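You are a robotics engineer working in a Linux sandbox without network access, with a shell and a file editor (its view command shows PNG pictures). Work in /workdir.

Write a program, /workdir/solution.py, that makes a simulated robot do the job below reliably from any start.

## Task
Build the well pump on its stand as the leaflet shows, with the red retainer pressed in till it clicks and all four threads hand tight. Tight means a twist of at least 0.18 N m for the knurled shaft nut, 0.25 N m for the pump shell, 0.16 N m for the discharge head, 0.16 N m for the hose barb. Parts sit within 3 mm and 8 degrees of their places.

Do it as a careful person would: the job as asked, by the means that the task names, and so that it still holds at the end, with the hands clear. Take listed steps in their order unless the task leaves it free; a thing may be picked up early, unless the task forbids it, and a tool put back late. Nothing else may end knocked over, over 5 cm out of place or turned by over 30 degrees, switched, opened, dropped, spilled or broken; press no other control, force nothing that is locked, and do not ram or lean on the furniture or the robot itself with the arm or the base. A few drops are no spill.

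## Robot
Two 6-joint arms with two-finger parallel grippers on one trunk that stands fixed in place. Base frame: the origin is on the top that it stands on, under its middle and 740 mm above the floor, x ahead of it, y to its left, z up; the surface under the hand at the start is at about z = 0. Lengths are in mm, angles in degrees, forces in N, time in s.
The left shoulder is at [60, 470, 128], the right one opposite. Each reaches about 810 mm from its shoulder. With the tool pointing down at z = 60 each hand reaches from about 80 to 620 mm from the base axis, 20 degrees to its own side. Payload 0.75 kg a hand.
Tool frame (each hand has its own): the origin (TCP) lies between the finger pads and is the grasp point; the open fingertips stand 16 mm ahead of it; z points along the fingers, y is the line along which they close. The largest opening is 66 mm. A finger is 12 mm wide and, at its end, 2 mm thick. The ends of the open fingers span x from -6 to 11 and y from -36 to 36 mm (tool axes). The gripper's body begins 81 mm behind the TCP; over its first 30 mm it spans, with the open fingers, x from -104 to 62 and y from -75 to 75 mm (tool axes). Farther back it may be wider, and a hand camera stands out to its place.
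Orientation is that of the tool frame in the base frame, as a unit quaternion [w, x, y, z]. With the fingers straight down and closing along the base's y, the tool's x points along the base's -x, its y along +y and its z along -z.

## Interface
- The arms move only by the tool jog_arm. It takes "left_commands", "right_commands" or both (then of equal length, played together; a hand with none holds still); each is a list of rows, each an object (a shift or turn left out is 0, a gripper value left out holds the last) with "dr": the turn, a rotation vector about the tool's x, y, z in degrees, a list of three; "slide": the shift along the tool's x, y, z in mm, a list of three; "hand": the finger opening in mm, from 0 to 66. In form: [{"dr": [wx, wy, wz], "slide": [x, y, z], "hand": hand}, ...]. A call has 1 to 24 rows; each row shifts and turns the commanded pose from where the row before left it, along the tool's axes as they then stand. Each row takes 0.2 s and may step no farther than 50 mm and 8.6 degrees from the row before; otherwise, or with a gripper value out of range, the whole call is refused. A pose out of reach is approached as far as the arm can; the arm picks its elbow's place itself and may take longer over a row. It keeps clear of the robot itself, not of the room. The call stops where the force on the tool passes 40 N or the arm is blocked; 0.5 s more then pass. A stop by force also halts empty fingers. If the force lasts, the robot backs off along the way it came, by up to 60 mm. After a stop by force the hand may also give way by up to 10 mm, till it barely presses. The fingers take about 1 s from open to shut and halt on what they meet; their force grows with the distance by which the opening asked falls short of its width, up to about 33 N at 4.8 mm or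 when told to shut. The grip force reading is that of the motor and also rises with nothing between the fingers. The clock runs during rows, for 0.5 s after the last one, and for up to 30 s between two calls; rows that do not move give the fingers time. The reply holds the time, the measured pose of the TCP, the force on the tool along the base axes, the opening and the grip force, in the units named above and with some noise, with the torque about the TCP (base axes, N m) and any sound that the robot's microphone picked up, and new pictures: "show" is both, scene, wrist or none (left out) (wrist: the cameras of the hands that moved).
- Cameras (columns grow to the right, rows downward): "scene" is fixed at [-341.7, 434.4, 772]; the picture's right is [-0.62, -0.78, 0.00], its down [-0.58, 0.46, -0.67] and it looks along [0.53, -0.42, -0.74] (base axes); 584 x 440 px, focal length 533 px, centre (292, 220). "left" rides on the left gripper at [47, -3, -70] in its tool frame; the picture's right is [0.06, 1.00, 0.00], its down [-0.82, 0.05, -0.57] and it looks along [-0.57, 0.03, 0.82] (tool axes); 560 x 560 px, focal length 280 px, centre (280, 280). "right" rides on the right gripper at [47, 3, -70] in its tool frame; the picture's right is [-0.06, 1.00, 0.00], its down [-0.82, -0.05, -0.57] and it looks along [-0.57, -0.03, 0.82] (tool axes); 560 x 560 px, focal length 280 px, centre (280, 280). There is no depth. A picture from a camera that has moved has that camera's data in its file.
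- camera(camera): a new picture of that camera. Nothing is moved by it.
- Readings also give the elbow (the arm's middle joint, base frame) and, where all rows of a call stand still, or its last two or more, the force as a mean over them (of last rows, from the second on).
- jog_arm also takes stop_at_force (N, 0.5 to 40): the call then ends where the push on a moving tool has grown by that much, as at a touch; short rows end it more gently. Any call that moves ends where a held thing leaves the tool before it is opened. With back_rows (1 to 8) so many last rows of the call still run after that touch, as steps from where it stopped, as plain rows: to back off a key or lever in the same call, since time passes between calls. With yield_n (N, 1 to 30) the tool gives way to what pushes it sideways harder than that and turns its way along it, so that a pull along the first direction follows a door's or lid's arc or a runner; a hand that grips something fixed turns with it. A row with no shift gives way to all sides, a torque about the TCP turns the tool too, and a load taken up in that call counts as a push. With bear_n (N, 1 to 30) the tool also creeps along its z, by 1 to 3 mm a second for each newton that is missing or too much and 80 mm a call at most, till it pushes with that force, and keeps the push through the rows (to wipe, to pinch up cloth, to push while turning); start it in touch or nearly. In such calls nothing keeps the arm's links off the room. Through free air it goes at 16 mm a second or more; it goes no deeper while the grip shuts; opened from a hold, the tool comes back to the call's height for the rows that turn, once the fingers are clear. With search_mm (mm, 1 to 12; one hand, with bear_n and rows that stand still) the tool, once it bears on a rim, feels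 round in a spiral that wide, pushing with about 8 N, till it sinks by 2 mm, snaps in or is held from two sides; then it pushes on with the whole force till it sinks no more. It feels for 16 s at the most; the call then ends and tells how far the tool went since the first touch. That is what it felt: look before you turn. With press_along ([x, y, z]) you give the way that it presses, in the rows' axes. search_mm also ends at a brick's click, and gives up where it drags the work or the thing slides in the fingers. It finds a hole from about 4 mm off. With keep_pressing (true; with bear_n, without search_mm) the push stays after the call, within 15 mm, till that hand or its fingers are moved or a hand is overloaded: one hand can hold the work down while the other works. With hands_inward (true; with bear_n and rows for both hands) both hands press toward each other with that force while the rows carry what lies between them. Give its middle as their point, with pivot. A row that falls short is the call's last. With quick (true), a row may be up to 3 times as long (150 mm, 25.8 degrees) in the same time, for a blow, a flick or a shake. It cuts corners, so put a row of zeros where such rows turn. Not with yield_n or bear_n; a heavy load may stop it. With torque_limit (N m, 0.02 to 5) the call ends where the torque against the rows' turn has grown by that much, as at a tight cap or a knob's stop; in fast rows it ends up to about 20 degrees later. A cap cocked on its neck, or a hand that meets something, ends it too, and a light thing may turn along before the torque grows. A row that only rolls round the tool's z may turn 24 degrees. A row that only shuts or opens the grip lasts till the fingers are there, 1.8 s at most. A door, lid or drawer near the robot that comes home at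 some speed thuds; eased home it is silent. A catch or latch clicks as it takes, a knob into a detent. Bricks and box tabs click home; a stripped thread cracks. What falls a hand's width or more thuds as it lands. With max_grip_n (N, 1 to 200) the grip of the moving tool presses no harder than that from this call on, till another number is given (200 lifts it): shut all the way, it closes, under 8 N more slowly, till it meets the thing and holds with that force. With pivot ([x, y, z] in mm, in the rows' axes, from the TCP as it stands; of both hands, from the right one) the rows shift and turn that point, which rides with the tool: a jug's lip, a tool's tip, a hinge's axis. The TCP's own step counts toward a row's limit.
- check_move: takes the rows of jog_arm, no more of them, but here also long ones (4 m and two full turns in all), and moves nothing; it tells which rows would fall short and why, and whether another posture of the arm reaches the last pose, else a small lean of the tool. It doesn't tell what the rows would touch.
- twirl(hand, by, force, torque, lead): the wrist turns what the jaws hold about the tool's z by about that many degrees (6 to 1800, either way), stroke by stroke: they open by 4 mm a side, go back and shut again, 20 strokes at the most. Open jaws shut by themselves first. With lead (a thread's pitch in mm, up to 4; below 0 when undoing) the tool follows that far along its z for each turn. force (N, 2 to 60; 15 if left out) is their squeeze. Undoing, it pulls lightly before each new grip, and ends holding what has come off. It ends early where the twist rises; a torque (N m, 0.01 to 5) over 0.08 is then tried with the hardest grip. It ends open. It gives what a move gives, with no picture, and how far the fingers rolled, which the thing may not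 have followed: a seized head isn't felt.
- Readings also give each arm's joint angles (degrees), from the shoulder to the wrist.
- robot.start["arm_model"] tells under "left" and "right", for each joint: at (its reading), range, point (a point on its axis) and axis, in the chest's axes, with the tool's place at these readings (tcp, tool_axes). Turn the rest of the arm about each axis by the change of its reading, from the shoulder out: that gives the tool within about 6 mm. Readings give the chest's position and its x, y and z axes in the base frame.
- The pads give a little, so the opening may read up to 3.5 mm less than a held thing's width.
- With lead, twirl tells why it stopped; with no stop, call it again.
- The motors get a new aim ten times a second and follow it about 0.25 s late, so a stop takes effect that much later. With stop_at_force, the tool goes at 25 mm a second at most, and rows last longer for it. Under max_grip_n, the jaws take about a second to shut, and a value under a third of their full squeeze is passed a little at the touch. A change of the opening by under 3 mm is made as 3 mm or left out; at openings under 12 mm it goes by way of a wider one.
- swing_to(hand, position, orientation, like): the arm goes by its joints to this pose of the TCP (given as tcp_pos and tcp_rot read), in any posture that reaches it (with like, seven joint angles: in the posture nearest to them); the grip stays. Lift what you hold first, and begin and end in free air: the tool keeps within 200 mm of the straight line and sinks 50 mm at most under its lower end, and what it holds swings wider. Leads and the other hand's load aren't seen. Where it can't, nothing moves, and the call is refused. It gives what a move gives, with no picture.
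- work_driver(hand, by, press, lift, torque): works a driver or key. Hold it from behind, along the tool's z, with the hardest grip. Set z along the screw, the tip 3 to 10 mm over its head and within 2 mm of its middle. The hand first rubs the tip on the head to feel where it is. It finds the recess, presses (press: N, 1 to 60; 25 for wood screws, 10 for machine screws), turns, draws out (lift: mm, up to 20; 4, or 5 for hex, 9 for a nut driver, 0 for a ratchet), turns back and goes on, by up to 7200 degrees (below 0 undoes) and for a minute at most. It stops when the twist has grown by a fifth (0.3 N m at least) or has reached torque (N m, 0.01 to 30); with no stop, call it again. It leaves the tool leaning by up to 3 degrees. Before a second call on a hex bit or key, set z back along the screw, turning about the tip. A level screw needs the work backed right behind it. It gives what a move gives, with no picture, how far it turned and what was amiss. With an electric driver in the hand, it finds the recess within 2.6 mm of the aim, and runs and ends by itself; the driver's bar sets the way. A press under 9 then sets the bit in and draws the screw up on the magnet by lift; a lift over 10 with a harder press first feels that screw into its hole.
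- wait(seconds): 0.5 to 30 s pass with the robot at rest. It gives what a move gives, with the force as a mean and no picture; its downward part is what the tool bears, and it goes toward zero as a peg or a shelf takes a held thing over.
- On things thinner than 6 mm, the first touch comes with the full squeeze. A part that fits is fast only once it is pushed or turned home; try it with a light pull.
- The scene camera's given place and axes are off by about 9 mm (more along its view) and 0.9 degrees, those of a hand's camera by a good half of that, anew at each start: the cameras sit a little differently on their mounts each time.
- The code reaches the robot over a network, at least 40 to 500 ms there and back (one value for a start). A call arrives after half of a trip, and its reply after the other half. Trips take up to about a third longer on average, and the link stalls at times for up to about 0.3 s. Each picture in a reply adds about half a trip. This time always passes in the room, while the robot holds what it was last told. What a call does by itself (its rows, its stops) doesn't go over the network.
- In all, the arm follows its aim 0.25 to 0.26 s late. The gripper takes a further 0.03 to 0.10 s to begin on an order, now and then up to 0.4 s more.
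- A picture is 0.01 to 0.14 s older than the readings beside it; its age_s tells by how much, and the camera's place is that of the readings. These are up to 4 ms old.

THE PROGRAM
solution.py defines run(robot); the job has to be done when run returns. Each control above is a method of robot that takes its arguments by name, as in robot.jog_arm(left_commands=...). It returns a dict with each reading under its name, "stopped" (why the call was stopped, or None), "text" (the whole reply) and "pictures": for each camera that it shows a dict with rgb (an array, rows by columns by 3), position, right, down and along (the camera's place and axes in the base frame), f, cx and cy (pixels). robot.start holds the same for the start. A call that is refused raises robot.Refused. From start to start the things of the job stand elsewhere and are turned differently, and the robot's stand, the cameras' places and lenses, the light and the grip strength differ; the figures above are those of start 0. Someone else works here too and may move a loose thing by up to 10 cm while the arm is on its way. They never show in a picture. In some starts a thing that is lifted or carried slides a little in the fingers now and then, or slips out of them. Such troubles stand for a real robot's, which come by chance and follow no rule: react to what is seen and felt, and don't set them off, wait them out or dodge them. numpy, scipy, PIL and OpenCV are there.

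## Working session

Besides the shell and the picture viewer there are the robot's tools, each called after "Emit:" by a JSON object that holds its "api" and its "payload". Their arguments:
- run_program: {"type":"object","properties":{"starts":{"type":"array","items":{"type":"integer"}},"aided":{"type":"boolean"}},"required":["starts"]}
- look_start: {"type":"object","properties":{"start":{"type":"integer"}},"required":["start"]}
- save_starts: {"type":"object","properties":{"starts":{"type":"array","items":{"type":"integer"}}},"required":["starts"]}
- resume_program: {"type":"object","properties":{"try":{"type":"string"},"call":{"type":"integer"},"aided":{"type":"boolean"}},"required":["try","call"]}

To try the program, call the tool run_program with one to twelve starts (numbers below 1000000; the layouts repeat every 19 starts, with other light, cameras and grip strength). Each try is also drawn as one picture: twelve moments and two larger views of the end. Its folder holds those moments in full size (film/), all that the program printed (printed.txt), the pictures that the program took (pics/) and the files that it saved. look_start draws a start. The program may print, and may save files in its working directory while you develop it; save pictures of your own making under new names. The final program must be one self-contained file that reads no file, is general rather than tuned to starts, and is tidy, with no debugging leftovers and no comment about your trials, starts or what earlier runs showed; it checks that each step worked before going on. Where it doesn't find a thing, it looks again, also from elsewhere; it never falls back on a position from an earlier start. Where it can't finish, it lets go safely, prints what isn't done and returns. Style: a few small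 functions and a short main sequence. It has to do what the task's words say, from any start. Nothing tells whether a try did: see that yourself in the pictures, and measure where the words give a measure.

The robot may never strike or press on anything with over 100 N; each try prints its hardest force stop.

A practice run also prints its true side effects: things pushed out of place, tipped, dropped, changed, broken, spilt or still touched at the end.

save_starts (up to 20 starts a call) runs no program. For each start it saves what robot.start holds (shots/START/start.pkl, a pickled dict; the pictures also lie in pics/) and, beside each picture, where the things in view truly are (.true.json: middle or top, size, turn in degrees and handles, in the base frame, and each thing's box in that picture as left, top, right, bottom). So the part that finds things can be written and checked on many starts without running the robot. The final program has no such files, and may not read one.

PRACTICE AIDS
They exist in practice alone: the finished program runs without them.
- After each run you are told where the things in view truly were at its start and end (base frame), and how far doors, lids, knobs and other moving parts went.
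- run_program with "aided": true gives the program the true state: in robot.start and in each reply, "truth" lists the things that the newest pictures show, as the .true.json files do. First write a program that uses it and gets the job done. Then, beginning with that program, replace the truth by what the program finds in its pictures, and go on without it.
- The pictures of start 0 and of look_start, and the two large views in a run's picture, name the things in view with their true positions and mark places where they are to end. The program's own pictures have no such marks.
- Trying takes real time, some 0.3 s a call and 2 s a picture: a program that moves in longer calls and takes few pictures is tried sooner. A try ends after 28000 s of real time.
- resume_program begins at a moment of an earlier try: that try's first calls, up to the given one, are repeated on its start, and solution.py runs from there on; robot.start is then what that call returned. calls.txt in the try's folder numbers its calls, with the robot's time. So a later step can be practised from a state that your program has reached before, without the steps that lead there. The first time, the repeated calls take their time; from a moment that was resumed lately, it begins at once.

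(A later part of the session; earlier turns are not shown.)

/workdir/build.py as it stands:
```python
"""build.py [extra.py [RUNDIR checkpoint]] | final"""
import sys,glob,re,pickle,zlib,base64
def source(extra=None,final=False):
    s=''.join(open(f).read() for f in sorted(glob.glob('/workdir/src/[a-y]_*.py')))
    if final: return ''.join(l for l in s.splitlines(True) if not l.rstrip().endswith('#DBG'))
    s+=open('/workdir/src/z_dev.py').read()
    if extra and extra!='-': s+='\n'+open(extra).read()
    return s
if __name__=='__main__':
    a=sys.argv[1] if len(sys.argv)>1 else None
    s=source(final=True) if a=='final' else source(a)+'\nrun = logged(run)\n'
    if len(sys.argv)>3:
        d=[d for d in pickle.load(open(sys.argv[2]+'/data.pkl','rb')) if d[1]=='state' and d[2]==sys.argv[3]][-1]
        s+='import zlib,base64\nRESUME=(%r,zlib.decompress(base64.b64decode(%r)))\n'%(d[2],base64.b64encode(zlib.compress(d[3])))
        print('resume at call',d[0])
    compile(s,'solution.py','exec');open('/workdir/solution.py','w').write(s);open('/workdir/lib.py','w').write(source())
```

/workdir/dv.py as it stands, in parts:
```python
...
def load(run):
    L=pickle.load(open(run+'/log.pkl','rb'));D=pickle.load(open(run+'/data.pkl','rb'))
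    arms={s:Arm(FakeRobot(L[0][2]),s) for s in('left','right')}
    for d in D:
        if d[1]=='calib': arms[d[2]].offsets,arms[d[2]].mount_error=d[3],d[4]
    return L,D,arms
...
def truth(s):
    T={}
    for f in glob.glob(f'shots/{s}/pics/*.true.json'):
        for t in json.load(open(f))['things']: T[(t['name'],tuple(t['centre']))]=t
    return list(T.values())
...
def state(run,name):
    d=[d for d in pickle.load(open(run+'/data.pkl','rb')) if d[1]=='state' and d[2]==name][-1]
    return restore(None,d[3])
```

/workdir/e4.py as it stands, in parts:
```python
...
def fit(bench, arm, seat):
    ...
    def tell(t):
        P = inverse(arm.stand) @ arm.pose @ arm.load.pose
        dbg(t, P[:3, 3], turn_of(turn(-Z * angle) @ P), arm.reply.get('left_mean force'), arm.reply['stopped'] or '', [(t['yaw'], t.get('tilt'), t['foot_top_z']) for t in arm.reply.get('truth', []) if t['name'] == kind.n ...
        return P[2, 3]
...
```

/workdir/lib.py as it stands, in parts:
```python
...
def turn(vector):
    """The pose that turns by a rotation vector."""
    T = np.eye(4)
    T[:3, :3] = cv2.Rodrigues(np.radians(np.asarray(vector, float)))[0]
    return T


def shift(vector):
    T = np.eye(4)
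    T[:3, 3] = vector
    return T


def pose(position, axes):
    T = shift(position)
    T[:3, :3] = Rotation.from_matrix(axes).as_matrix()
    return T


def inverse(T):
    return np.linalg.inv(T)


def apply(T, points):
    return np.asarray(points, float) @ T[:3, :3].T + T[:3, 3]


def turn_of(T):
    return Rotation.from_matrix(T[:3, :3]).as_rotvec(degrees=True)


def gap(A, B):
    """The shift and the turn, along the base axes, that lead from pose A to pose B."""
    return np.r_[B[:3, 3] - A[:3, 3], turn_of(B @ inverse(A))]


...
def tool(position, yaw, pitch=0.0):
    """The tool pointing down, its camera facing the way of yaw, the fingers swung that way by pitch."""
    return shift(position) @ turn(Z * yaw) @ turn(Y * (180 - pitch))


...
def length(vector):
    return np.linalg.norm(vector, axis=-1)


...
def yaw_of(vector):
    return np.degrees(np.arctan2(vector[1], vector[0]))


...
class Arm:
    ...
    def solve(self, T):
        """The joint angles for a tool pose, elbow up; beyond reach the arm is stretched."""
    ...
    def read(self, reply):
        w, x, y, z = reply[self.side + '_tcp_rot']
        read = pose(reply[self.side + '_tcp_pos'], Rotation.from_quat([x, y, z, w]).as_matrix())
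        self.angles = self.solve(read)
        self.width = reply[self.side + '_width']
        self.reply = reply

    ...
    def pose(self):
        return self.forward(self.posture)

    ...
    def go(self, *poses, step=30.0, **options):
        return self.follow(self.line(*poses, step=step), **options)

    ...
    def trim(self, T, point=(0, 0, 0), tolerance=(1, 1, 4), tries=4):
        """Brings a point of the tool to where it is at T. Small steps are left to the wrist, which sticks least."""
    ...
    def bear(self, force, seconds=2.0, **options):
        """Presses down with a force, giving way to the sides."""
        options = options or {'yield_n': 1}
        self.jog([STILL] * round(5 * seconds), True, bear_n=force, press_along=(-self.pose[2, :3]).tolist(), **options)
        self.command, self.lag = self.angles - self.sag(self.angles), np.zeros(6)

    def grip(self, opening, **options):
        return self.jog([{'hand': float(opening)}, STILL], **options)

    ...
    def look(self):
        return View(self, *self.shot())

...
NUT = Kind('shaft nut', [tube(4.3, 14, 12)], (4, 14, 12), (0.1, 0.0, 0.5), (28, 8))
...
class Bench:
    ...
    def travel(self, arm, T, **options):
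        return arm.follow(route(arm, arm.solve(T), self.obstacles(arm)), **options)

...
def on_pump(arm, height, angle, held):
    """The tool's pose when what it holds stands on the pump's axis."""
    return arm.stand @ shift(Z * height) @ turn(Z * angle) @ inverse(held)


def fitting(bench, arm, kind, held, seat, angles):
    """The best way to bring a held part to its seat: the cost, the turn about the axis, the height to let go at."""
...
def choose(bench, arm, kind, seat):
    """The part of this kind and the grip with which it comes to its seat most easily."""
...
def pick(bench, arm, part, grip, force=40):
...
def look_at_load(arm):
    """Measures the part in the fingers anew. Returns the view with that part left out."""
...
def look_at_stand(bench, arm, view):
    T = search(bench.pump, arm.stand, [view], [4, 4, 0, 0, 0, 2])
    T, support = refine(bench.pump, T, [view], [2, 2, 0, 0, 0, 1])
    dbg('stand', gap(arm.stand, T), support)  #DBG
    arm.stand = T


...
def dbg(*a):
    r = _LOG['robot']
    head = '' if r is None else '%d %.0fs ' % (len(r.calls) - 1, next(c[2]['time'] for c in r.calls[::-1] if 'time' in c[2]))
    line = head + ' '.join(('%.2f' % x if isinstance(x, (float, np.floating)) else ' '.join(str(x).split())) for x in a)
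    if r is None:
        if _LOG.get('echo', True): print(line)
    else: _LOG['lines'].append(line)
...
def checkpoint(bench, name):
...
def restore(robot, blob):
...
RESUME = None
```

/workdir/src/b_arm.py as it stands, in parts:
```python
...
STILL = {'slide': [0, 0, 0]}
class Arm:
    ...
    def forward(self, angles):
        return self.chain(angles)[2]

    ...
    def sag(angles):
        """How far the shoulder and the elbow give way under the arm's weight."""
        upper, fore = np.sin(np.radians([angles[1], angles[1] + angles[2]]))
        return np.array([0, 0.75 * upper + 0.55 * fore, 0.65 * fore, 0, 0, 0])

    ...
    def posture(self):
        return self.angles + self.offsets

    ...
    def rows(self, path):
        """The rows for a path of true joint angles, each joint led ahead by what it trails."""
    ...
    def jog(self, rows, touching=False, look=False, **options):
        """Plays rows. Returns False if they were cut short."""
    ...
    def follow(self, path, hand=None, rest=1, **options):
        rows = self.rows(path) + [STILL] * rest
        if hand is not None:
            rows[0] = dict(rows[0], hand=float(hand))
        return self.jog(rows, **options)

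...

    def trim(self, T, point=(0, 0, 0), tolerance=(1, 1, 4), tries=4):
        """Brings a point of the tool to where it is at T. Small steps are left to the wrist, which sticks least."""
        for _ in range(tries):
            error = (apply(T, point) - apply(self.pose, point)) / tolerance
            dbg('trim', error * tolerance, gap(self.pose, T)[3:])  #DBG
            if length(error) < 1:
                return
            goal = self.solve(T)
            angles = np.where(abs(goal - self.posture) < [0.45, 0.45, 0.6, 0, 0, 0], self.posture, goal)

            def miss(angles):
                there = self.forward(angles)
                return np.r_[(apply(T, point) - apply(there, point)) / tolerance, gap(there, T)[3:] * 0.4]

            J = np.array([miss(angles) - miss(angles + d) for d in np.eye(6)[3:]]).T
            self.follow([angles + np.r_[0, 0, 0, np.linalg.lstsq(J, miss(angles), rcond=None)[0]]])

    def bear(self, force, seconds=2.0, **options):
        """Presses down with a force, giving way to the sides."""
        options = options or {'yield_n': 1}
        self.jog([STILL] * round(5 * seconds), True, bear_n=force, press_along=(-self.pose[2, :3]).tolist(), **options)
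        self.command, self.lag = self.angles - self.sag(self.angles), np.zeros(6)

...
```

```bash
cd /workdir && grep -v "trim\|route\|s  \[" runs/020_start0/dbg.txt | cut -c1-170
```

```text
0 258s ===== imp2
0 258s choose impeller [ 97.46 216.14 9.27] 4.16 40 20
1 263s look impeller [ 0.81 0.66 -0.61 0.76 -0.15 -0. ] 0.62
2 265s look impeller [-0.03 0. 0.09 -0.45 -0.16 0. ] 0.58
4 267s gripped 17.70 [-0.24 -0.86 0.05 -0.67 -0.13 -0.33]
6 274s load [ 0.11 0.39 -0.04 0.18 1.53 -0.02] 0.66 17.40
6 274s stand [-1. 1.82 0. 0. -0. 0.65] 0.58
6 274s posture [-75.29 30.87 54.21 1.41 74.8 -2.81]
11 280s over [ -0.16 -0.39 165.45] [ 0.29 -0.1 -0.15] None  [(158.0, 1, [165.0, 186.0]), (-21.0, 0, [80.0, 100.0]), (-142.0, 0, [60.0, 80.0])]
12 283s 12 [ -0.08 0.58 149.26] [ 0.82 -0.95 -0.32] [-1.07, 2.36, 9.21]  [(157.0, 1, [149.0, 170.0]), (-21.0, 0, [80.0, 100.0]), (-142.0, 0, [60.0, 80.0])]
13 286s 28 [ -0.73 2.72 145.85] [ 3.33 -3.98 -0.33] [-1.62, 5.65, 24.92]  [(157.0, 4, [145.0, 168.0]), (-21.0, 0, [80.0, 100.0]), (-142.0, 0, [60.0, 80.0])]
14 290s 28 [ -0.62 2.86 141.85] [ 4.18 -4.84 -0.15] [0.39, -0.16, 28.12]  [(157.0, 2, [142.0, 163.0]), (-21.0, 0, [80.0, 100.0]), (-142.0, 0, [60.0, 80.0])]
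15 294s 28 [ -0.67 2.45 120.99] [ 4.54 -5.29 -0.32] [2.95, -5.64, 24.49]  [(157.0, 1, [121.0, 142.0]), (-21.0, 0, [80.0, 100.0]), (-142.0, 0, [60.0, 80.0])]
16 297s 28 [-0.38 2.52 99.1 ] [ 4.59 -5.47 -0.33] [3.39, -4.79, 26.29]  [(156.0, 1, [100.0, 120.0]), (-21.0, 0, [80.0, 100.0]), (-142.0, 0, [60.0, 80.0])]
17 300s 1 [-0.31 1.38 98.9 ] [ 2.53 -2.95 -0.01] [3.4, -8.44, 9.64]  [(156.0, 0, [100.0, 120.0]), (-21.0, 0, [80.0, 100.0]), (-142.0, 0, [60.0, 80.0])]
18 300s in hand [-0.46 2.14 1.66 4.27 1.1 0.04] 0.56
20 303s stand [ 0.18 0.24 0. 0. -0. -0.05] 0.51
20 303s SEAT impeller [ 0.32 -0.14 -0.07 -0.45 -1.55 -0.01] 0.48 [(156.0, 0, [100.0, 120.0]), (-21.0, 0, [80.0, 100.0]), (-142.0, 0, [60.0, 80.0])]
20 303s ===== dif2
20 303s choose diffuser [173.58 216.25 8.44] 4.80 60 20
21 309s look diffuser [ 0.12 0.97 -0. 0.65 0.08 0. ] 0.74
22 310s look diffuser [ 0.09 -0.13 0.09 -0.49 0.01 0. ] 0.56
23 312s gripped 47.80 [ 1.02 -1.4 0.19 -0.57 0.21 0.19]
26 320s load [-0.31 0.34 0.24 0.27 3.12 -0.14] 0.51 47.80
26 320s stand [-0.3 0.35 0. 0. -0. 0.14] 0.56
26 320s posture [-74.97 29.64 57.65 0.87 72.15 -3.09]
29 324s over [ -0.55 0.49 109.65] [0.61 0.23 0.04] None  [(-13.0, 0, [77.0, 100.0]), (158.0, 0, [57.0, 80.0]), (138.0, 4, [108.0, 134.0])]
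30 327s 4 [-0.54 1.84 97.6 ] [ 1.19 -0. 0.19] [0.15, 1.14, 4.5]  [(-13.0, 1, [77.0, 100.0]), (159.0, 0, [57.0, 80.0]), (139.0, 2, [97.0, 121.0])]
31 329s 12 [-0.32 1.86 96.39] [ 1.76 -0.73 -0.05] [-0.09, 3.71, 11.39]  [(-13.0, 0, [77.0, 100.0]), (159.0, 0, [57.0, 80.0]), (139.0, 0, [97.0, 120.0])]
32 331s 1 [ 0.19 0.38 96.7 ] [ 1.49 -0.28 -0.08] [0.94, -1.05, 4.74]  [(-13.0, 0, [77.0, 100.0]), (159.0, 0, [57.0, 80.0]), (138.0, 0, [97.0, 120.0])]
33 331s in hand [ 0.02 -0.2 -0.39 1.85 2.31 -0.04] 0.37
35 334s stand [-0.01 -0.33 0. 0. -0. -0.2 ] 0.44
35 334s SEAT diffuser [-0.23 0.02 -0.42 0.43 -0.56 -0. ] 0.50 [(-13.0, 0, [77.0, 100.0]), (159.0, 0, [57.0, 80.0]), (138.0, 0, [97.0, 120.0])]
35 334s ===== imp3
35 334s choose impeller [ 95.4 285.13 9.09] 5.62 100 20
37 341s look impeller [-0.17 0.59 -0.16 0.01 -1.22 -0. ] 0.56
38 343s look impeller [-0.03 -0.14 0.49 -0.24 0.95 -0. ] 0.60
43 348s gripped 17.40 [ 0.8 -0.65 1.79 -0.07 -0.53 -2.36]
46 357s load [-1.52 0.61 0.92 0.11 0.68 -0.05] 0.69 17.40
46 357s stand [-0.05 0.28 0. -0. -0. 0.41] 0.50
46 357s posture [-75.91 30.2 56.08 1.97 73.46 -6.33]
52 363s over [ -0.1 0.76 163.88] [0.23 0.06 0.07] None  [(-143.0, 1, [163.0, 184.0]), (156.0, 1, [100.0, 120.0]), (-21.0, 0, [80.0, 100.0]), (-142.0, 0, [60.0, 80.0])]
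53 366s 12 [ -0.66 0.53 144.66] [ 1.1 0.5 -0.07] [-0.7, 2.98, 8.19]  [(-143.0, 1, [144.0, 165.0]), (156.0, 0, [100.0, 120.0]), (-21.0, 0, [80.0, 100.0]), (-142.0, 0, [60.
54 370s 28 [ -1. 1.81 120.05] [4.26 0.87 0.06] [-0.94, 6.1, 20.73]  [(-143.0, 1, [120.0, 140.0]), (156.0, 1, [100.0, 120.0]), (-21.0, 0, [80.0, 100.0]), (-142.0, 0, [60.0
55 372s 1 [ -1. 1.31 120.19] [3.59 0.69 0.05] [2.31, -4.68, 9.5]  [(-143.0, 1, [120.0, 140.0]), (156.0, 1, [100.0, 120.0]), (-21.0, 0, [80.0, 100.0]), (-142.0, 0, [60.0, 
56 372s in hand [-0.72 1.45 0.61 2.86 -0.2 -0.03] 0.55
58 375s stand [ 0.31 -0.17 0. 0. -0. -0.24] 0.48
58 375s SEAT impeller [-0.13 0.18 0.33 -0.78 0.75 0. ] 0.55 [(-143.0, 0, [120.0, 140.0]), (156.0, 0, [100.0, 120.0]), (-21.0, 0, [80.0, 100.0]), (-142.0, 0, [60.0, 80.0])
58 375s ===== dif3
58 375s choose diffuser [173.53 298.3 8.42] 5.08 70 30
59 381s look diffuser [0.05 0.83 0.18 0.46 0.1 0. ] 0.65
60 383s look diffuser [-0.11 -0.47 0.18 -1.5 0.25 -0.01] 0.57
61 384s gripped 47.00 [ 0.84 0.33 1.63 -1.23 0.01 -0.06]
64 393s load [-0.73 0.49 1.01 -0.13 -0.01 0.06] 0.57 47.00
64 393s stand [-0.26 0.11 0. -0. -0. 0.06] 0.48
64 393s posture [-76.03 22.92 71.46 2.9 55.62 -4.69]
69 399s over [ 0.1 -0.17 124.89] [-0.46 -0.42 -0.36] None  [(-13.0, 0, [77.0, 100.0]), (158.0, 0, [57.0, 80.0]), (128.0, 1, [125.0, 148.0]), (138.0, 0, [97.0, 120.0])]
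70 401s 4 [ -0.55 2.3 121.66] [ 0.2 -0.61 -0.35] [-0.57, 1.9, 3.94]  [(-13.0, 0, [77.0, 100.0]), (158.0, 0, [57.0, 80.0]), (127.0, 1, [121.0, 145.0]), (138.0, 0, [97.0, 1
71 404s 12 [ -0.44 2.38 116.5 ] [ 1.56 -0.95 -0.54] [-1.19, 3.23, 9.58]  [(-13.0, 0, [77.0, 100.0]), (158.0, 0, [57.0, 80.0]), (127.0, 0, [117.0, 139.0]), (138.0, 0, [97.
72 406s 1 [ -0.77 0.41 116.64] [ 0.8 -0.62 -0.2 ] [0.19, -1.11, 5.33]  [(-13.0, 0, [77.0, 100.0]), (158.0, 0, [57.0, 80.0]), (127.0, 0, [117.0, 140.0]), (138.0, 0, [97.0,
73 406s in hand [ 0.13 -0.39 -0.69 4.48 0.76 0. ] 0.39
75 409s stand [ 0.18 -0.07 0. -0. -0. -0.26] 0.47
75 409s SEAT diffuser [-0.01 0.04 -0.44 0.81 -0.25 0.01] 0.47 [(-13.0, 0, [77.0, 100.0]), (158.0, 0, [57.0, 80.0]), (127.0, 0, [117.0, 140.0]), (138.0, 0, [97.0, 120.0])]
75 409s ===== imp4
75 409s choose impeller [ 29.56 322.08 9.36] 5.73 100 38
77 416s look impeller [-0.01 0.66 -0.27 -0.1 -1.58 -0. ] 0.62
78 418s look impeller [-0.22 -0.21 0.27 -0.28 1.21 -0.01] 0.64
79 419s gripped 17.40 [ 1.7 -1.45 0.76 -0.29 0.81 -0.84]
82 428s load [-1.13 0.15 0.72 0.51 0.28 -0.4 ] 0.73 17.40
82 428s stand [-0.16 0.25 0. -0. 0. 0.48] 0.52
82 428s posture [-75.78 20. 77.01 2.69 46.6 -6.07]
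84 431s over [ -0.13 -0.05 165.29] [ 0.42 -0.2 0.04] None  [(-143.0, 0, [120.0, 140.0]), (156.0, 0, [100.0, 120.0]), (-21.0, 0, [80.0, 100.0]), (-23.0, 1, [164.0, 185.0])
85 434s 12 [ -0. 0.21 145.6 ] [ 1.62 0.13 -0.03] [-0.22, 2.74, 7.27]  [(-143.0, 0, [120.0, 140.0]), (156.0, 0, [100.0, 120.0]), (-21.0, 0, [80.0, 100.0]), (-24.0, 2, [144
86 437s 28 [ -0.13 1.83 140.16] [6.2 0.74 0.07] [-0.26, 6.12, 23.48]  [(-143.0, 0, [120.0, 140.0]), (156.0, 0, [100.0, 120.0]), (-21.0, 0, [80.0, 100.0]), (-25.0, 0, [140
87 440s 1 [ -0.02 0.94 140.29] [ 3.84 0.35 -0.12] [2.8, -7.14, 8.65]  [(-143.0, 0, [120.0, 140.0]), (156.0, 0, [100.0, 120.0]), (-21.0, 0, [80.0, 100.0]), (-25.0, 0, [140
88 440s in hand [-0.38 0.94 -0.09 3.74 1.15 0.01] 0.70
90 443s stand [ 0.08 0.01 0. -0. -0. 0.04] 0.50
90 443s SEAT impeller [ 0.22 -0.52 -0.03 -0.53 -0.38 0.01] 0.63 [(-143.0, 0, [120.0, 140.0]), (156.0, 0, [100.0, 120.0]), (-21.0, 0, [80.0, 100.0]), (-22.0, 0, [140.0, 16
90 443s ===== dif4
90 443s choose diffuser [243.68 350.95 5.69] 5.79 90 30
92 450s look diffuser [-0.57 0.68 0.26 -0.41 0.16 -0. ] 0.69
93 452s look diffuser [ 0.09 -0.22 -0.03 -0.45 -0.08 0. ] 0.63
96 455s gripped 46.70 [-0.93 -0.43 0.88 0.37 0.83 0.06]
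99 464s load [-1.22 0.24 0.88 0.13 0.75 -0.09] 0.57 46.70
99 464s stand [-0.23 -0.17 0. 0. 0. 0.03] 0.50
99 464s posture [-75.69 23.28 70.11 0.93 57.23 -3.92]
102 467s over [ -0.18 -0.49 148.11] [-0.4 -0.33 0.07] None  [(2.0, 1, [148.0, 172.0]), (-13.0, 0, [77.0, 100.0]), (158.0, 0, [57.0, 80.0]), (127.0, 0, [117.0, 140.0]), (1
103 470s 4 [ -0.46 1.2 136.76] [ 0.2 -0.36 0.04] [-0.42, 1.29, 4.29]  [(2.0, 1, [137.0, 160.0]), (-13.0, 0, [77.0, 100.0]), (158.0, 0, [57.0, 80.0]), (127.0, 1, [117.0, 1
104 472s 12 [ -0.57 1.8 136.32] [ 0.75 -0.02 -0.28] [-1.14, 2.63, 10.18]  [(2.0, 0, [137.0, 160.0]), (-13.0, 0, [77.0, 100.0]), (158.0, 0, [57.0, 80.0]), (127.0, 0, [117.
105 475s 1 [ -0.71 1.06 136.57] [ 0.29 -0.25 -0.1 ] [-0.15, 0.11, 6.31]  [(2.0, 1, [137.0, 160.0]), (-13.0, 0, [77.0, 100.0]), (158.0, 0, [57.0, 80.0]), (127.0, 0, [117.0
106 475s in hand [-0.17 0.72 0.25 1.47 0.38 0. ] 0.44
108 477s stand [ 0.06 -0.56 0. 0. -0. -0.43] 0.48
108 477s SEAT diffuser [-0.13 0.4 -0.24 1.49 -0.07 0.01] 0.56 [(2.0, 0, [137.0, 160.0]), (-13.0, 0, [77.0, 100.0]), (158.0, 0, [57.0, 80.0]), (127.0, 0, [117.0, 140.0]), 
108 477s ===== sleeve
108 477s choose bearing sleeve [173.45 161.31 8.58] 4.24 30 20
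109 483s look bearing sleeve [ 1.02 0.89 -0.7 1.41 -0.63 0. ] 0.73
110 485s look bearing sleeve [-0.22 -0.04 0.48 -0.39 -0.26 -0. ] 0.68
113 488s gripped 17.40 [ 0.24 -0.36 0.41 -0.2 0.37 0.11]
116 496s load [-0.33 0.04 0.92 2.33 1.36 -0.89] 0.59 17.40
116 496s stand [ 0.01 0.4 0. 0. -0. 0.29] 0.54
116 496s posture [-75.18 30.08 57.83 0.58 72.46 -3.07]
123 503s over [ 0.44 -1.57 189.89] [0.37 0.37 0.29] None  [(-84.0, 3, [191.0, 204.0])]
125 506s 3 [ -0.08 0.45 166.04] [ 0.92 -0.37 0.1 ] [1.29, -3.22, 1.06]  [(-84.0, 3, [167.0, 180.0])]
126 508s 8 [ 0.2 1.51 159.09] [ 1.37 -1.38 0.21] [0.72, -0.68, 5.91]  [(-84.0, 3, [160.0, 173.0])]
127 511s 1 [ -0.12 1.07 159.43] [ 1.62 -1.64 0.31] [0.97, 0.16, 4.27]  [(-84.0, 3, [160.0, 173.0])]
128 511s in hand [ 0.34 -0.44 -0.32 0.57 -0.83 0.01] 0.52
130 514s stand [-0.28 -0.11 -0. 0. -0. -0.53] 0.49
130 514s SEAT bearing sleeve [ 0.21 -0.65 -0.51 -1.8 -1.46 0.01] 0.66 [(-84.0, 1, [160.0, 172.0])]
131 516s ===== end
```

```bash
cd /workdir
cat > t5.py <<'E'
from dv import *
b=state('runs/020_start0','end'); print(b.left.links, b.left.shoulder, b.right.shoulder, b.left.offsets,b.right.offsets)
st=pickle.load(open('shots/0/start.pkl','rb')); print(st['arm_model']['left']['range'],st['arm_model']['left']['at'])
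for s in range(19):
    T={t['name']:t for t in truth(s)}; c=np.array(T['pump stand']['centre']); 
    out=[]
    for arm,z in ((b.left,205),(b.left,215),(b.right,215),(b.right,260),(b.right,300),(b.right,330)):
        G=tool([c[0],c[1],z],yaw_of(c-arm.shoulder)); a=arm.solve(G); out.append('%3.0f %3.0f %3.0f|'%(a[1],a[2],a[4]))
    print(s,c[:2],*out, T.get('knurled shaft nut',{}).get('centre'))
E
OMP_NUM_THREADS=1 python t5.py
```

```text
[305.92 300.03 199.83] [ 60. 470. 128.] [  60. -470.  128.] [-0.39  0.1   0.07  1.42 -0.08  1.61] [-0.57  0.31  0.14 -0.13  1.08  2.63]
[[-175.0, 175.0], [-104.0, 70.0], [0.0, 0.0], [2.0, 178.0], [-175.0, 175.0], [-105.0, 126.0], [-175.0, 175.0]] [36.38, -10.52, 0.01, 89.3, 0.0, 102.28, 36.24]
0 [195. -36.]  50  24 106|  52  20 109|  31  55  94|  32  44 104|  37  29 115|  48   1 131| [-12.0, 127.0, 14.0]
1 [156. -13.]  40  42  98|  40  40 100|  33  51  96|  36  38 106|  42  20 119|  49   1 130| [-2.0, 164.0, 14.0]
2 [186. -30.]  47  30 103|  48  26 106|  31  54  95|  33  42 105|  38  27 116|  48   1 131| [43.0, 126.0, 14.0]
3 [208. -32.]  50  25 105|  51  20 109|  32  52  95|  34  40 105|  40  23 117|  49   1 131| [23.0, 133.0, 14.0]
4 [210. -36.]  52  21 107|  54  15 111|  32  53  95|  34  42 105|  38  26 116|  48   1 131| [-1.0, 81.0, 11.0]
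5 [154. -28.]  44  35 101|  45  32 103|  30  56  94|  32  45 104|  36  30 114|  45   7 128| [-14.0, 151.0, 14.0]
6 [200. -13.]  43  37 100|  43  34 102|  36  46  98|  39  32 108|  50   4 126|  50   1 130| [23.0, 133.0, 14.0]
7 [144. -29.]  44  36 101|  44  33 103|  29  57  94|  31  46 103|  35  32 114|  42  12 126| [23.0, 133.0, 14.0]
8 [177. -25.]  44  34 101|  45  31 104|  32  53  95|  34  41 105|  39  25 116|  49   1 131| [23.0, 133.0, 14.0]
9 [176.  -2.]  38  45  97|  38  43  99|  37  44  98|  41  30 109|  52   1 127|  50   1 129| [-12.0, 148.0, 14.0]
10 [168. -20.]  42  38 100|  43  35 102|  32  52  95|  35  40 105|  40  23 117|  49   1 131| [30.0, 122.0, 14.0]
11 [197. -15.]  43  37 100|  44  34 103|  35  47  97|  38  34 108|  47  11 123|  49   1 130| [3.0, 160.0, 14.0]
12 [184. -22.]  44  35 101|  45  32 103|  33  51  96|  35  39 106|  41  22 118|  49   1 131| [38.0, 123.0, 14.0]
13 [141. -35.]  45  33 102|  46  29 105|  28  59  93|  29  48 103|  33  35 112|  38  19 123| [-12.0, 143.0, 14.0]
14 [142. -13.]  39  44  97|  39  41 100|  33  52  96|  35  39 106|  40  22 118|  49   1 131| [-40.0, 161.0, 14.0]
15 [185.  -7.]  40  42  98|  40  39 100|  37  46  98|  40  32 109|  52   1 127|  50   1 130| [-9.0, 120.0, 14.0]
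16 [149. -52.]  53  19 108|  55  13 112|  25  64  92|  26  54 101|  28  42 110|  32  29 119| [-12.0, 150.0, 14.0]
17 [158. -40.]  48  28 104|  49  23 107|  28  59  93|  29  49 102|  32  36 112|  38  20 122| [23.0, 133.0, 14.0]
18 [138. -25.]  42  38 100|  43  35 102|  30  56  94|  32  45 104|  36  30 114|  45   8 128| [-27.0, 133.0, 14.0]
```

```bash
cd /workdir && cat > e5.py <<'E'
def run(robot):
    bench = restore(robot, RESUME[1]); arm = bench.left
    def truth(name, r=None):
        return [(t['centre'], t['yaw'], t.get('tilt'), t['foot_top_z']) for t in (r or arm.reply).get('truth', []) if t['name'] == name]
    NUT.slide = 0
    pick(bench, arm, *choose(bench, arm, NUT, 184))
    cost, angle, height = fitting(bench, arm, NUT, arm.load.pose, 184, range(0, 360, 10))
    at = lambda z: on_pump(arm, z, angle, arm.load.pose)
    def tell(t):
        P = inverse(arm.stand) @ arm.pose @ arm.load.pose
        dbg(t, P[:3, 3], turn_of(turn(-Z * angle) @ P), arm.reply.get('left_mean force'), arm.reply['stopped'] or '', truth('knurled shaft nut'))
    bench.travel(arm, at(200), rest=2, look=True)
    look_at_stand(bench, arm, look_at_load(arm)); P = arm.load.pose[:3, 3]
    arm.go(at(191), step=10); arm.trim(at(191), P, (0.7, 0.7, 3), 6); arm.look(); tell('over')
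    arm.bear(4, 2); tell('4'); arm.bear(8, 1.6); tell('8'); arm.bear(1, 1.6); tell('1')
    checkpoint(bench, 'nuton')
    arm.grip(43); tell('open'); arm.load = None
    arm.go(arm.pose @ shift(-20 * Z), step=10, rest=2, look=True); dbg(truth('knurled shaft nut'))
    S = arm.stand[:3, 3]; yaw = yaw_of(S - arm.shoulder)
    z = truth('knurled shaft nut')[0][3][0]
    G = tool(S + Z * (z + 19), yaw); arm.go(shift(Z * 10) @ G, G, step=8); arm.trim(G, (0, 0, 11), (0.8, 0.8, 1.5), 6); arm.look()
    checkpoint(bench, 'nutgrip')
    for k in range(3):
        r = robot.twirl(hand='left', by=360, force=15, torque=0.2, lead=1.5); arm.read(r)
        dbg(r['text'].replace('\n', ' | ')); dbg(truth('knurled shaft nut', robot.camera(camera='left')), truth('pump stand', robot.camera(camera='scene')))
E
python build.py e5.py runs/020_start0 end
```

```text
resume at call 131
```

Emit:
{"api": "resume_program", "payload": {"try": "020_start0", "call": 244, "aided": true}}

```text
start 0: the program ran to its end; ended at 736 s after 31 calls; force stops 0; side effects: none; picture: runs/021_start0/film.png
truly, at the start (base frame, mm): pump stand middle [195.0, -36.0, 93.0], turned -82.0 degrees; impeller middle [95.0, 284.0, 18.0], turned 66.0 degrees; diffuser middle [243.0, 352.0, 17.0], turned 162.0 degrees; impeller middle [97.0, 215.0, 18.0], turned -90.0 degrees; diffuser middle [247.0, 215.0, 19.0], turned -90.0 degrees; impeller middle [114.0, 119.0, 18.0], turned 12.0 degrees; diffuser middle [247.0, 133.0, 19.0], turned -90.0 degrees; impeller middle [29.0, 321.0, 18.0], turned -173.0 degrees; diffuser middle [173.0, 297.0, 19.0], turned -90.0 degrees; impeller middle [23.0, 215.0, 18.0], turned -90.0 degrees; diffuser middle [173.0, 215.0, 19.0], turned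 -90.0 degrees; inlet screen middle [61.0, -181.0, 21.0], turned -61.0 degrees; bearing sleeve middle [173.0, 160.0, 14.0], turned 19.0 degrees; valve poppet middle [129.0, -181.0, 29.0], turned -89.0 degrees; knurled shaft nut middle [-12.0, 127.0, 14.0], turned 169.0 degrees; pump shell middle [220.0, -269.0, 86.0], turned -89.0 degrees
truly, at the end (base frame, mm): pump stand middle [195.0, -35.0, 93.0], turned -82.0 degrees; diffuser middle [195.0, -36.0, 148.0], turned 175.0 degrees; diffuser middle [194.0, -36.0, 88.0], turned -14.0 degrees; diffuser middle [194.0, -36.0, 68.0], turned 158.0 degrees; impeller middle [195.0, -36.0, 150.0], turned -23.0 degrees; diffuser middle [195.0, -36.0, 128.0], turned 121.0 degrees; diffuser middle [195.0, -36.0, 108.0], turned 137.0 degrees; inlet screen middle [195.0, -35.0, 31.0], turned -14.0 degrees; bearing sleeve middle [195.0, -36.0, 166.0], turned -86.0 degrees; valve poppet middle [129.0, -181.0, 29.0], turned -89.0 degrees; knurled shaft nut middle [195.0, -35.0, 184.0], turned -17.0 degrees; pump shell middle [220.0, -269.0, 86.0], turned -89.0 degrees; discharge head middle [130.0, -271.0, 29.0], turned -89.0 degrees; valve retainer middle [12.0, -324.0, 12.0], turned -44.0 degrees; hose barb middle [219.0, -179.0, 37.0], turned -89.0 degrees; casing board middle [129.0, -226.0, 7.0], turned -89.0 degrees
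```

```bash
cd /workdir && cut -c1-1500 runs/021_start0/dbg.txt
```

```text
0 516s choose shaft nut [-11.3 128.65 9.59] 3.13 320 10
0 516s route 2
1 520s look shaft nut [ 0.26 0.23 0.28 -0.35 -0.09 -0. ] 0.65
2 522s look shaft nut [ 0.09 -0.03 -0.2 -0.07 0.01 0. ] 0.64
2 522s trim [-0.51 -0.73 -0.8 ] [-0.08 0.22 -0.06]
3 524s gripped 25.20 [ 0.05 -1.02 -0.31 0.03 0.18 -0.04]
4 525s route 21
5 529s load [-1.01 0.36 1.58 -0.89 -0.26 0.15] 0.53 25.20
5 529s stand [-0.14 0.22 0. 0. -0. 0.15] 0.50
6 530s trim [0.78 0.76 5.98] [-0.7 -0.16 0.45]
7 531s trim [-0.53 -0.81 5.75] [-0.91 0.08 -0.21]
8 532s trim [ 0.18 -0.3 1.26] [-0.09 0.08 0.12]
9 532s over [ 0.13 -0.32 189.74] [ 0.12 -0.02 -0.12] None  [([194.0, -34.0, 196.0], 129.0, 1, [190.0, 202.0])]
10 535s 4 [ -0.5 0.95 178.98] [-0.52 -1.03 -0.16] [1.56, -5.84, 2.33]  [([195.0, -35.0, 185.0], 129.0, 0, [179.0, 191.0])]
11 537s 8 [ -0.55 1.01 178.9 ] [-1. -1.57 -0.18] [1.49, -4.74, 6.94]  [([195.0, -35.0, 185.0], 129.0, 0, [179.0, 191.0])]
12 539s 1 [ -0.55 1.07 178.9 ] [-1.13 -1.69 -0.25] [1.15, -2.95, 2.61]  [([195.0, -35.0, 185.0], 129.0, 0, [179.0, 191.0])]
12 539s ===== nuton
13 540s open [ 1.22 0.12 176.54] [-1.21 -1.11 -0.3 ] [0.94, -2.33, 1.58]  [([195.0, -35.0, 185.0], 129.0, 0, [179.0, 191.0])]
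14 542s [([195.0, -35.0, 185.0], 129.0, 0, [179.0, 191.0])]
15 543s trim [ 1.41 0.32 -0.9 ] [ 0.2 -0.32 0.06]
16 544s trim [ 0.57 -0.82 4.98] [-0.4 -0.15 0.15]
17 545s trim [-0.42 0.21 -5.65] [ 0.6 0.39 -0.2 ]
18 546s trim [ 0.43 1.62 -8.22] [1.12 0.13 0.11]
19 547s trim [-0.31 -2.37 4.14] [-0.69 0.21 0.08]
20 548s trim [ 0.96 0.54 -7.31] [ 0.73 -0. 0.04]
22 549s ===== nutgrip
23 613s time: 612.8 | left_tcp_pos: [194.2, -34.0, 193.8] | left_tcp_rot: [0.003, 0.928, -0.371, -0.006] | left_contact_force: [-0.9, 3.3, -1.8] | left_mean force: [-0.46, 2.63, -1.36] | left_ft_torque: [-0.02, 0.02, 0.04] | left_width: 40.3 | left_grip_force: 0.1 | left_joint angles: [74.8, 37.0, 0.0, 41.2, 0.8, 101.9, -148.7] | left_elbow: [119.9, 249.9, 331.9] | right_tcp_pos: [197.9, -254.7, 247.4] | right_tcp_rot: [0.01, -0.289, 0.957, 0.007] | right_contact_force: [-0.4, -0.1, -0.3] | right_mean force: [-0.1, 0.08, -0.19] | right_ft_torque: [0.03, 0.01, 0.0] | right_width: 65.8 | right_grip_force: 0.1 | right_joint angles: [57.5, -20.4, 0.0, 107.1, -0.1, 91.9, 23.8] | right_elbow: [33.9, -510.9, 430.0] | chest position: [-0.1, -0.3, 128.0] | chest axes: [[1.0, 0.0, 0.0], [0.0, 1.0, 0.0], [0.0, 0.0, 1.0]] | fingers rolled: 292.0 | strokes: 8
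25 613s [([195.0, -35.0, 184.0], 132.0, 0, [178.0, 190.0])] [([195.0, -35.0, 93.0], -82.0, 0, [0.0, 186.0])]
26 672s time: 671.5 | left_tcp_pos: [193.5, -35.3, 173.1] | left_tcp_rot: [-0.001, 0.988, -0.156, -0.003] | left_contact_force: [-0.9, 1.2, 0.4] | left_mean force: [-0.73, 2.29, 0.07] | left_ft_torque: [0.01, -0.04, 0.02] | left_width: 46.4 | left_grip_force: 32.7 | left_joint angles: [75.1, 36.4, 0.0, 46.1, 0.2, 97.7, -123.0] | left_elbow: [117.9, 252.1, 334.0] | right_tcp_pos: [197.9, -254.7, 247.4] | right_tcp_rot: [0.01, -0.289, 0.957, 0.007] | right_contact_force: [-0.3, 0.0, -0.4] | right_mean force: [0.15, -0.04, -0.01] | right_ft_torque: [-0.01, 0.01, 0.01] | right_width: 65.8 | right_grip_force: 0.2 | right_joint angles: [57.5, -20.4, 0.0, 107.1, -0.1, 91.9, 23.8] | right_elbow: [33.9, -510.9, 430.0] | chest position: [-0.1, -0.3, 128.0] | chest axes: [[1.0, 0.0, 0.0], [0.0, 1.0, 0.0], [0.0, 0.0, 1.0]] | fingers rolled: 105.0 | strokes: 5 | stopped: the arm has no room for the strokes
28 672s [([195.0, -35.0, 184.0], -17.0, 0, [178.0, 190.0])] [([195.0, -35.0, 93.0], -82.0, 0, [0.0, 186.0])]
29 736s time: 735.7 | left_tcp_pos: [193.3, -36.2, 144.3] | left_tcp_rot: [-0.011, 0.816, -0.577, -0.013] | left_contact_force: [0.3, -0.7, -1.1] | left_mean force: [0.27, 0.24, -1.35] | left_ft_torque: [0.03, 0.04, 0.02] | left_width: 65.8 | left_grip_force: 0.0 | left_joint angles: [75.3, 37.7, 0.0, 49.5, 0.0, 94.8, -175.3] | left_elbow: [119.1, 246.9, 329.0] | right_tcp_pos: [197.9, -254.7, 247.4] | right_tcp_rot: [0.01, -0.289, 0.957, 0.007] | right_contact_force: [0.5, -0.2, -0.6] | right_mean force: [-0.14, -0.06, -0.09] | right_ft_torque: [0.01, 0.06, 0.0] | right_width: 65.8 | right_grip_force: 0.0 | right_joint angles: [57.5, -20.4, 0.0, 107.1, -0.1, 91.9, 23.8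] | right_elbow: [33.9, -510.9, 430.0] | chest position: [-0.1, -0.3, 128.0] | chest axes: [[1.0, 0.0, 0.0], [0.0, 1.0, 0.0], [0.0, 0.0, 1.0]] | fingers rolled: 184.0 | strokes: 4
31 736s [([195.0, -35.0, 184.0], -17.0, 0, [178.0, 190.0])] [([195.0, -35.0, 93.0], -82.0, 0, [0.0, 186.0])]
```

```bash
cd /workdir
python - <<'E'
p='src/b_arm.py'; s=open(p).read()
a=s.index("    def trim("); b=s.index("    def bear(")
s=s[:a]+'''    def trim(self, T, point=(0, 0, 0), tolerance=(1, 1, 4), tries=4):
        """Brings a point of the tool to where it is at T. Small steps are left to the wrist, which sticks least."""
        def miss(angles):
            there = self.forward(angles)
            return np.r_[(apply(T, point) - apply(there, point)) / tolerance, gap(there, T)[3:] * 0.3]

        for _ in range(tries):
            angles = self.posture
            dbg('trim', miss(angles)[:3] * tolerance, gap(self.pose, T)[3:])  #DBG
            if length(miss(angles)[:3]) < 1:
                return
            J = np.array([miss(angles) - miss(angles + d) for d in np.eye(6)[3:]]).T
            angles[3:] += np.linalg.lstsq(J, miss(angles), rcond=None)[0]
            self.follow([angles if length(miss(angles)) < 0.8 else self.solve(T)])

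'''+s[b:]
open(p,'w').write(s)
E
cat > e5.py <<'E'
def run(robot):
    bench = restore(robot, RESUME[1]); arm = bench.left
    def truth(name, r=None):
        return [(t['yaw'], t.get('tilt'), t['foot_top_z']) for t in (r or arm.reply).get('truth', []) if t['name'] == name]
    def tell(t):
        r = robot.camera(camera='scene')
        dbg(t, apply(inverse(arm.stand) @ arm.pose, [0, 0, 11]), arm.posture[5], arm.width, arm.reply.get('left_mean force'), arm.reply['left_ft_torque'], arm.reply['stopped'] or '', truth('knurled shaft nut', r), truth('pump stand', r))
    def roll(by, sink=0, **o):
        n = int(np.ceil(abs(by) / 23.5))
        return arm.jog([{'dr': [0, 0, by / n], 'slide': [0, 0, sink / n]}] * n + [STILL] * 2, True, **o)
    S = arm.stand[:3, 3]; yaw = yaw_of(S - arm.shoulder)
    G = tool(S + Z * (179 + 19), yaw); arm.go(shift(Z * 10) @ G); arm.go(G, step=4); arm.trim(G, (0, 0, 11), (0.9, 0.9, 2.5), 6); tell('at')
    for k in range(6):
        roll(-150 - arm.posture[5]); tell('back')
        arm.grip(0, max_grip_n=20); tell('shut')
        ok = roll(150, 1, torque_limit=0.2); tell('half')
        ok = ok and roll(150, 1, torque_limit=0.2); tell('rolled')
        if not ok: break
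        arm.grip(40)
E
python build.py e5.py runs/021_start0 nutgrip
```

```text
resume at call 22
```

Emit:
{"api": "resume_program", "payload": {"try": "021_start0", "call": 266, "aided": true}}

```text
start 0: the program ran to its end; ended at 623 s after 58 calls; force stops 0; side effects: none; picture: runs/022_start0/film.png
truly, at the start (base frame, mm): pump stand middle [195.0, -36.0, 93.0], turned -82.0 degrees; impeller middle [95.0, 284.0, 18.0], turned 66.0 degrees; diffuser middle [243.0, 352.0, 17.0], turned 162.0 degrees; impeller middle [97.0, 215.0, 18.0], turned -90.0 degrees; diffuser middle [247.0, 215.0, 19.0], turned -90.0 degrees; impeller middle [114.0, 119.0, 18.0], turned 12.0 degrees; diffuser middle [247.0, 133.0, 19.0], turned -90.0 degrees; impeller middle [29.0, 321.0, 18.0], turned -173.0 degrees; diffuser middle [173.0, 297.0, 19.0], turned -90.0 degrees; impeller middle [23.0, 215.0, 18.0], turned -90.0 degrees; diffuser middle [173.0, 215.0, 19.0], turned -90.0 degrees; inlet screen middle [61.0, -181.0, 21.0], turned -61.0 degrees; bearing sleeve middle [173.0, 160.0, 14.0], turned 19.0 degrees; valve poppet middle [129.0, -181.0, 29.0], turned -89.0 degrees; knurled shaft nut middle [-12.0, 127.0, 14.0], turned 169.0 degrees; pump shell middle [220.0, -269.0, 86.0], turned -89.0 degrees
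truly, at the end (base frame, mm): pump stand middle [195.0, -35.0, 93.0], turned -82.0 degrees; diffuser middle [194.0, -36.0, 148.0], turned 0.0 degrees; diffuser middle [194.0, -35.0, 88.0], turned -14.0 degrees; diffuser middle [194.0, -36.0, 68.0], turned 158.0 degrees; impeller middle [195.0, -36.0, 150.0], turned -22.0 degrees; diffuser middle [194.0, -35.0, 128.0], turned 126.0 degrees; diffuser middle [194.0, -35.0, 108.0], turned 138.0 degrees; inlet screen middle [195.0, -35.0, 31.0], turned -14.0 degrees; bearing sleeve middle [195.0, -35.0, 166.0], turned -85.0 degrees; valve poppet middle [129.0, -181.0, 29.0], turned -89.0 degrees; knurled shaft nut middle [195.0, -35.0, 182.0], turned -64.0 degrees; pump shell middle [220.0, -269.0, 86.0], turned -89.0 degrees; discharge head middle [130.0, -271.0, 29.0], turned -89.0 degrees; valve retainer middle [12.0, -324.0, 12.0], turned -44.0 degrees; hose barb middle [219.0, -179.0, 37.0], turned -89.0 degrees; casing board middle [129.0, -226.0, 7.0], turned -89.0 degrees
```

```bash
cd /workdir && cut -c1-250 runs/022_start0/dbg.txt
```

```text
2 552s trim [0.2 0.34 7.18] [-0.63 -0.27 0.4 ]
3 553s trim [-0.25 0.37 -0.83] [-0.09 0.05 -0.2 ]
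4 553s at [ 0.56 0.16 187.83] -0.20 43.20 None [-0.03, 0.04, -0.01]  [(129.0, 0, [179.0, 191.0])] [(-82.0, 0, [0.0, 186.0])]
6 555s back [ -0.04 -0.29 195.54] -149.66 43.20 [-0.43, 0.51, -1.14] [0.05, -0.01, -0.05]  [(129.0, 0, [179.0, 191.0])] [(-82.0, 0, [0.0, 186.0])]
8 558s shut [ -0.17 -0.51 199.35] -150.23 0.00 [-0.39, 1.22, -0.91] [-0.08, -0.01, 0.03]  [(129.0, 0, [179.0, 191.0])] [(-82.0, 0, [0.0, 186.0])]
10 560s half [ -0.25 0.44 195.93] -0.67 0.00 [0.86, -5.43, 3.2] [0.07, 0.03, 0.03]  [(129.0, 0, [179.0, 191.0])] [(-82.0, 0, [0.0, 186.0])]
12 563s rolled [ -1.06 -0.1 195.96] 149.35 0.00 [-0.4, 0.16, -0.71] [-0.05, -0.03, 0.05]  [(129.0, 0, [179.0, 191.0])] [(-82.0, 0, [0.0, 186.0])]
15 568s back [ -0.56 0.4 196.44] -149.59 40.00 [0.56, -2.77, 0.73] [0.04, 0.03, -0.07]  [(129.0, 0, [179.0, 191.0])] [(-82.0, 0, [0.0, 186.0])]
17 570s shut [ 0.16 -0.35 197.44] -149.67 0.00 [-0.35, -0.23, -0.26] [0.04, 0.02, -0.02]  [(132.0, 0, [179.0, 191.0])] [(-82.0, 0, [0.0, 186.0])]
19 573s half [ -0.85 0.69 197.75] -0.31 0.00 [-0.08, -0.4, 0.13] [0.05, 0.0, 0.03]  [(124.0, 0, [179.0, 191.0])] [(-82.0, 0, [0.0, 186.0])]
21 575s rolled [ -0.67 -0.22 195.94] 149.59 0.00 [-0.39, 0.82, -0.78] [-0.07, -0.01, 0.04]  [(124.0, 0, [179.0, 191.0])] [(-82.0, 0, [0.0, 186.0])]
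24 580s back [ -0.36 -0.84 193.65] -149.45 40.00 [-0.22, 0.68, -0.73] [0.07, 0.01, -0.04]  [(124.0, 0, [179.0, 191.0])] [(-82.0, 0, [0.0, 186.0])]
26 582s shut [ 0.16 -0.17 193.83] -149.49 26.10 [-0.25, -0.45, 0.4] [-0.06, -0.02, -0.07]  [(132.0, 0, [179.0, 191.0])] [(-82.0, 0, [0.0, 186.0])]
28 584s half [ -0.08 -1.08 193.94] -0.52 25.20 [-0.71, 0.94, 0.97] [0.08, 0.02, 0.07]  [(-6.0, 0, [179.0, 191.0])] [(-82.0, 0, [0.0, 186.0])]
30 586s rolled [ -0.18 -0.22 193.85] 149.79 25.20 [-0.85, -0.15, 0.13] [0.02, 0.02, 0.05]  [(-157.0, 0, [178.0, 190.0])] [(-82.0, 0, [0.0, 186.0])]
33 591s back [ -1.3 -0.14 194.66] -149.52 40.30 [-0.24, -0.58, -0.23] [-0.02, 0.03, -0.07]  [(-157.0, 0, [178.0, 190.0])] [(-82.0, 0, [0.0, 186.0])]
35 594s shut [ 0.08 -0.61 195.03] -149.63 0.00 [-0.46, -0.05, 0.6] [-0.03, -0.03, -0.03]  [(-159.0, 0, [178.0, 190.0])] [(-82.0, 0, [0.0, 186.0])]
37 596s half [ 0.45 0.06 194.94] 0.08 0.00 [-0.86, 0.48, 0.6] [0.02, -0.02, 0.04]  [(-161.0, 0, [178.0, 190.0])] [(-82.0, 0, [0.0, 186.0])]
39 599s rolled [ -0.81 0.45 194.65] 149.86 0.00 [0.36, -2.71, 3.05] [0.02, 0.03, 0.05]  [(-165.0, 0, [178.0, 190.0])] [(-82.0, 0, [0.0, 186.0])]
42 604s back [ -0.43 -0.58 193.14] -149.42 40.00 [-0.28, 0.0, -0.21] [0.09, -0.01, -0.04]  [(-164.0, 0, [178.0, 190.0])] [(-82.0, 0, [0.0, 186.0])]
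44 606s shut [ 0.22 0.47 192.43] -149.49 25.80 [0.2, -2.67, 1.06] [0.04, 0.05, -0.01]  [(-165.0, 0, [178.0, 190.0])] [(-82.0, 0, [0.0, 186.0])]
46 608s half [ -0.01 -0.45 191.63] -0.25 25.20 [-1.05, 0.75, 0.4] [-0.1, 0.01, 0.08]  [(41.0, 0, [178.0, 190.0])] [(-82.0, 0, [0.0, 186.0])]
48 611s rolled [ -0.3 -0.19 191.14] 149.57 25.20 [-0.17, -1.33, 0.69] [-0.05, 0.05, 0.08]  [(-110.0, 0, [177.0, 189.0])] [(-82.0, 0, [0.0, 186.0])]
51 616s back [ -1.44 0.61 191.46] -149.36 40.30 [0.78, -2.69, 1.44] [-0.02, -0.01, -0.04]  [(-110.0, 0, [177.0, 189.0])] [(-82.0, 0, [0.0, 186.0])]
53 617s shut [ -0.07 -0.13 191.64] -149.46 27.00 [-0.36, -0.81, 0.86] [0.07, 0.01, 0.0]  [(-110.0, 0, [177.0, 189.0])] [(-82.0, 0, [0.0, 186.0])]
55 620s half [ -0.14 -0.52 191.34] -0.24 27.00 [-1.4, 1.42, 0.26] [-0.06, 0.1, 0.07]  [(100.0, 0, [177.0, 189.0])] [(-82.0, 0, [0.0, 186.0])]
57 622s rolled [ -2.04 1.26 191.15] 150.01 25.20 [-0.04, -0.68, -0.34] [-0.07, 0.01, 0.07]  [(-64.0, 0, [176.0, 188.0])] [(-82.0, 0, [0.0, 186.0])]
```

```bash
cd /workdir && python - <<'E'
p='src/b_arm.py'; s=open(p).read()
b=s.index("    def bear(")
s=s[:b]+'''    def settle(self):
        """Takes back the lead of the command, which would else draw the arm on when it is shaken."""
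        command = self.angles - self.sag(self.angles)
        move = inverse(self.forward(self.command)) @ self.forward(command)
        self.command, self.lag = command, np.zeros(6)
        self.jog([{'slide': move[:3, 3].tolist(), 'dr': turn_of(move).tolist()}], True)

    def roll(self, angle, sink=0.0, step=23.5, **options):
        """Turns the last joint alone, while the tool goes ahead by sink."""
        count = int(abs(angle) / step) + 1
        self.command = self.solve(self.forward(self.command) @ shift(Z * sink) @ turn(Z * angle))
        return self.jog([{'dr': [0, 0, angle / count], 'slide': [0, 0, sink / count]}] * count + [STILL] * 2, True, **options)

'''+s[b:]
open(p,'w').write(s)
E
cat > e5.py <<'E'
def run(robot):
    bench = restore(robot, RESUME[1]); arm = bench.left
    def truth(name, r=None):
        return [(t['yaw'], t.get('tilt'), t['foot_top_z']) for t in (r or arm.reply).get('truth', []) if t['name'] == name]
    def tell(t, cam=True):
        r = robot.camera(camera='scene') if cam else {}
        dbg(t, apply(inverse(arm.stand) @ arm.pose, [0, 0, 11]), arm.angles[5], arm.command[5], arm.width, arm.reply.get('left_mean force'), arm.reply['left_ft_torque'], arm.reply['stopped'] or '', arm.reply.get('sound'), truth('knurled shaft nut', r), truth('pump stand', r))
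    S = arm.stand[:3, 3]; yaw = yaw_of(S - arm.shoulder); z = 179
    arm.roll(-160 - arm.angles[5])
    for k in range(10):
        G = tool(S + Z * (z + 18), yaw_of(arm.pose[:, 0] * -1)); arm.trim(G, (0, 0, 11), (1.2, 1.2, 2.5), 5); arm.settle(); tell('at', False)
        arm.grip(0, max_grip_n=15); tell('shut', False)
        a = arm.angles[5]
        ok = arm.roll(160 - a, 1.2, step=23.5 if z > 174 else 12, torque_limit=0.12); tell('rolled')
        z -= (arm.angles[5] - a) / 360 * 1.25
        if not ok: break
        arm.grip(40); arm.roll(-160 - arm.angles[5])
    checkpoint(bench, 'snug')
    arm.settle()
    for k in range(14):
        arm.roll(1.5); tell('step', k % 3 == 2)
E
python build.py e5.py runs/021_start0 nutgrip
```

```text
resume at call 22
```

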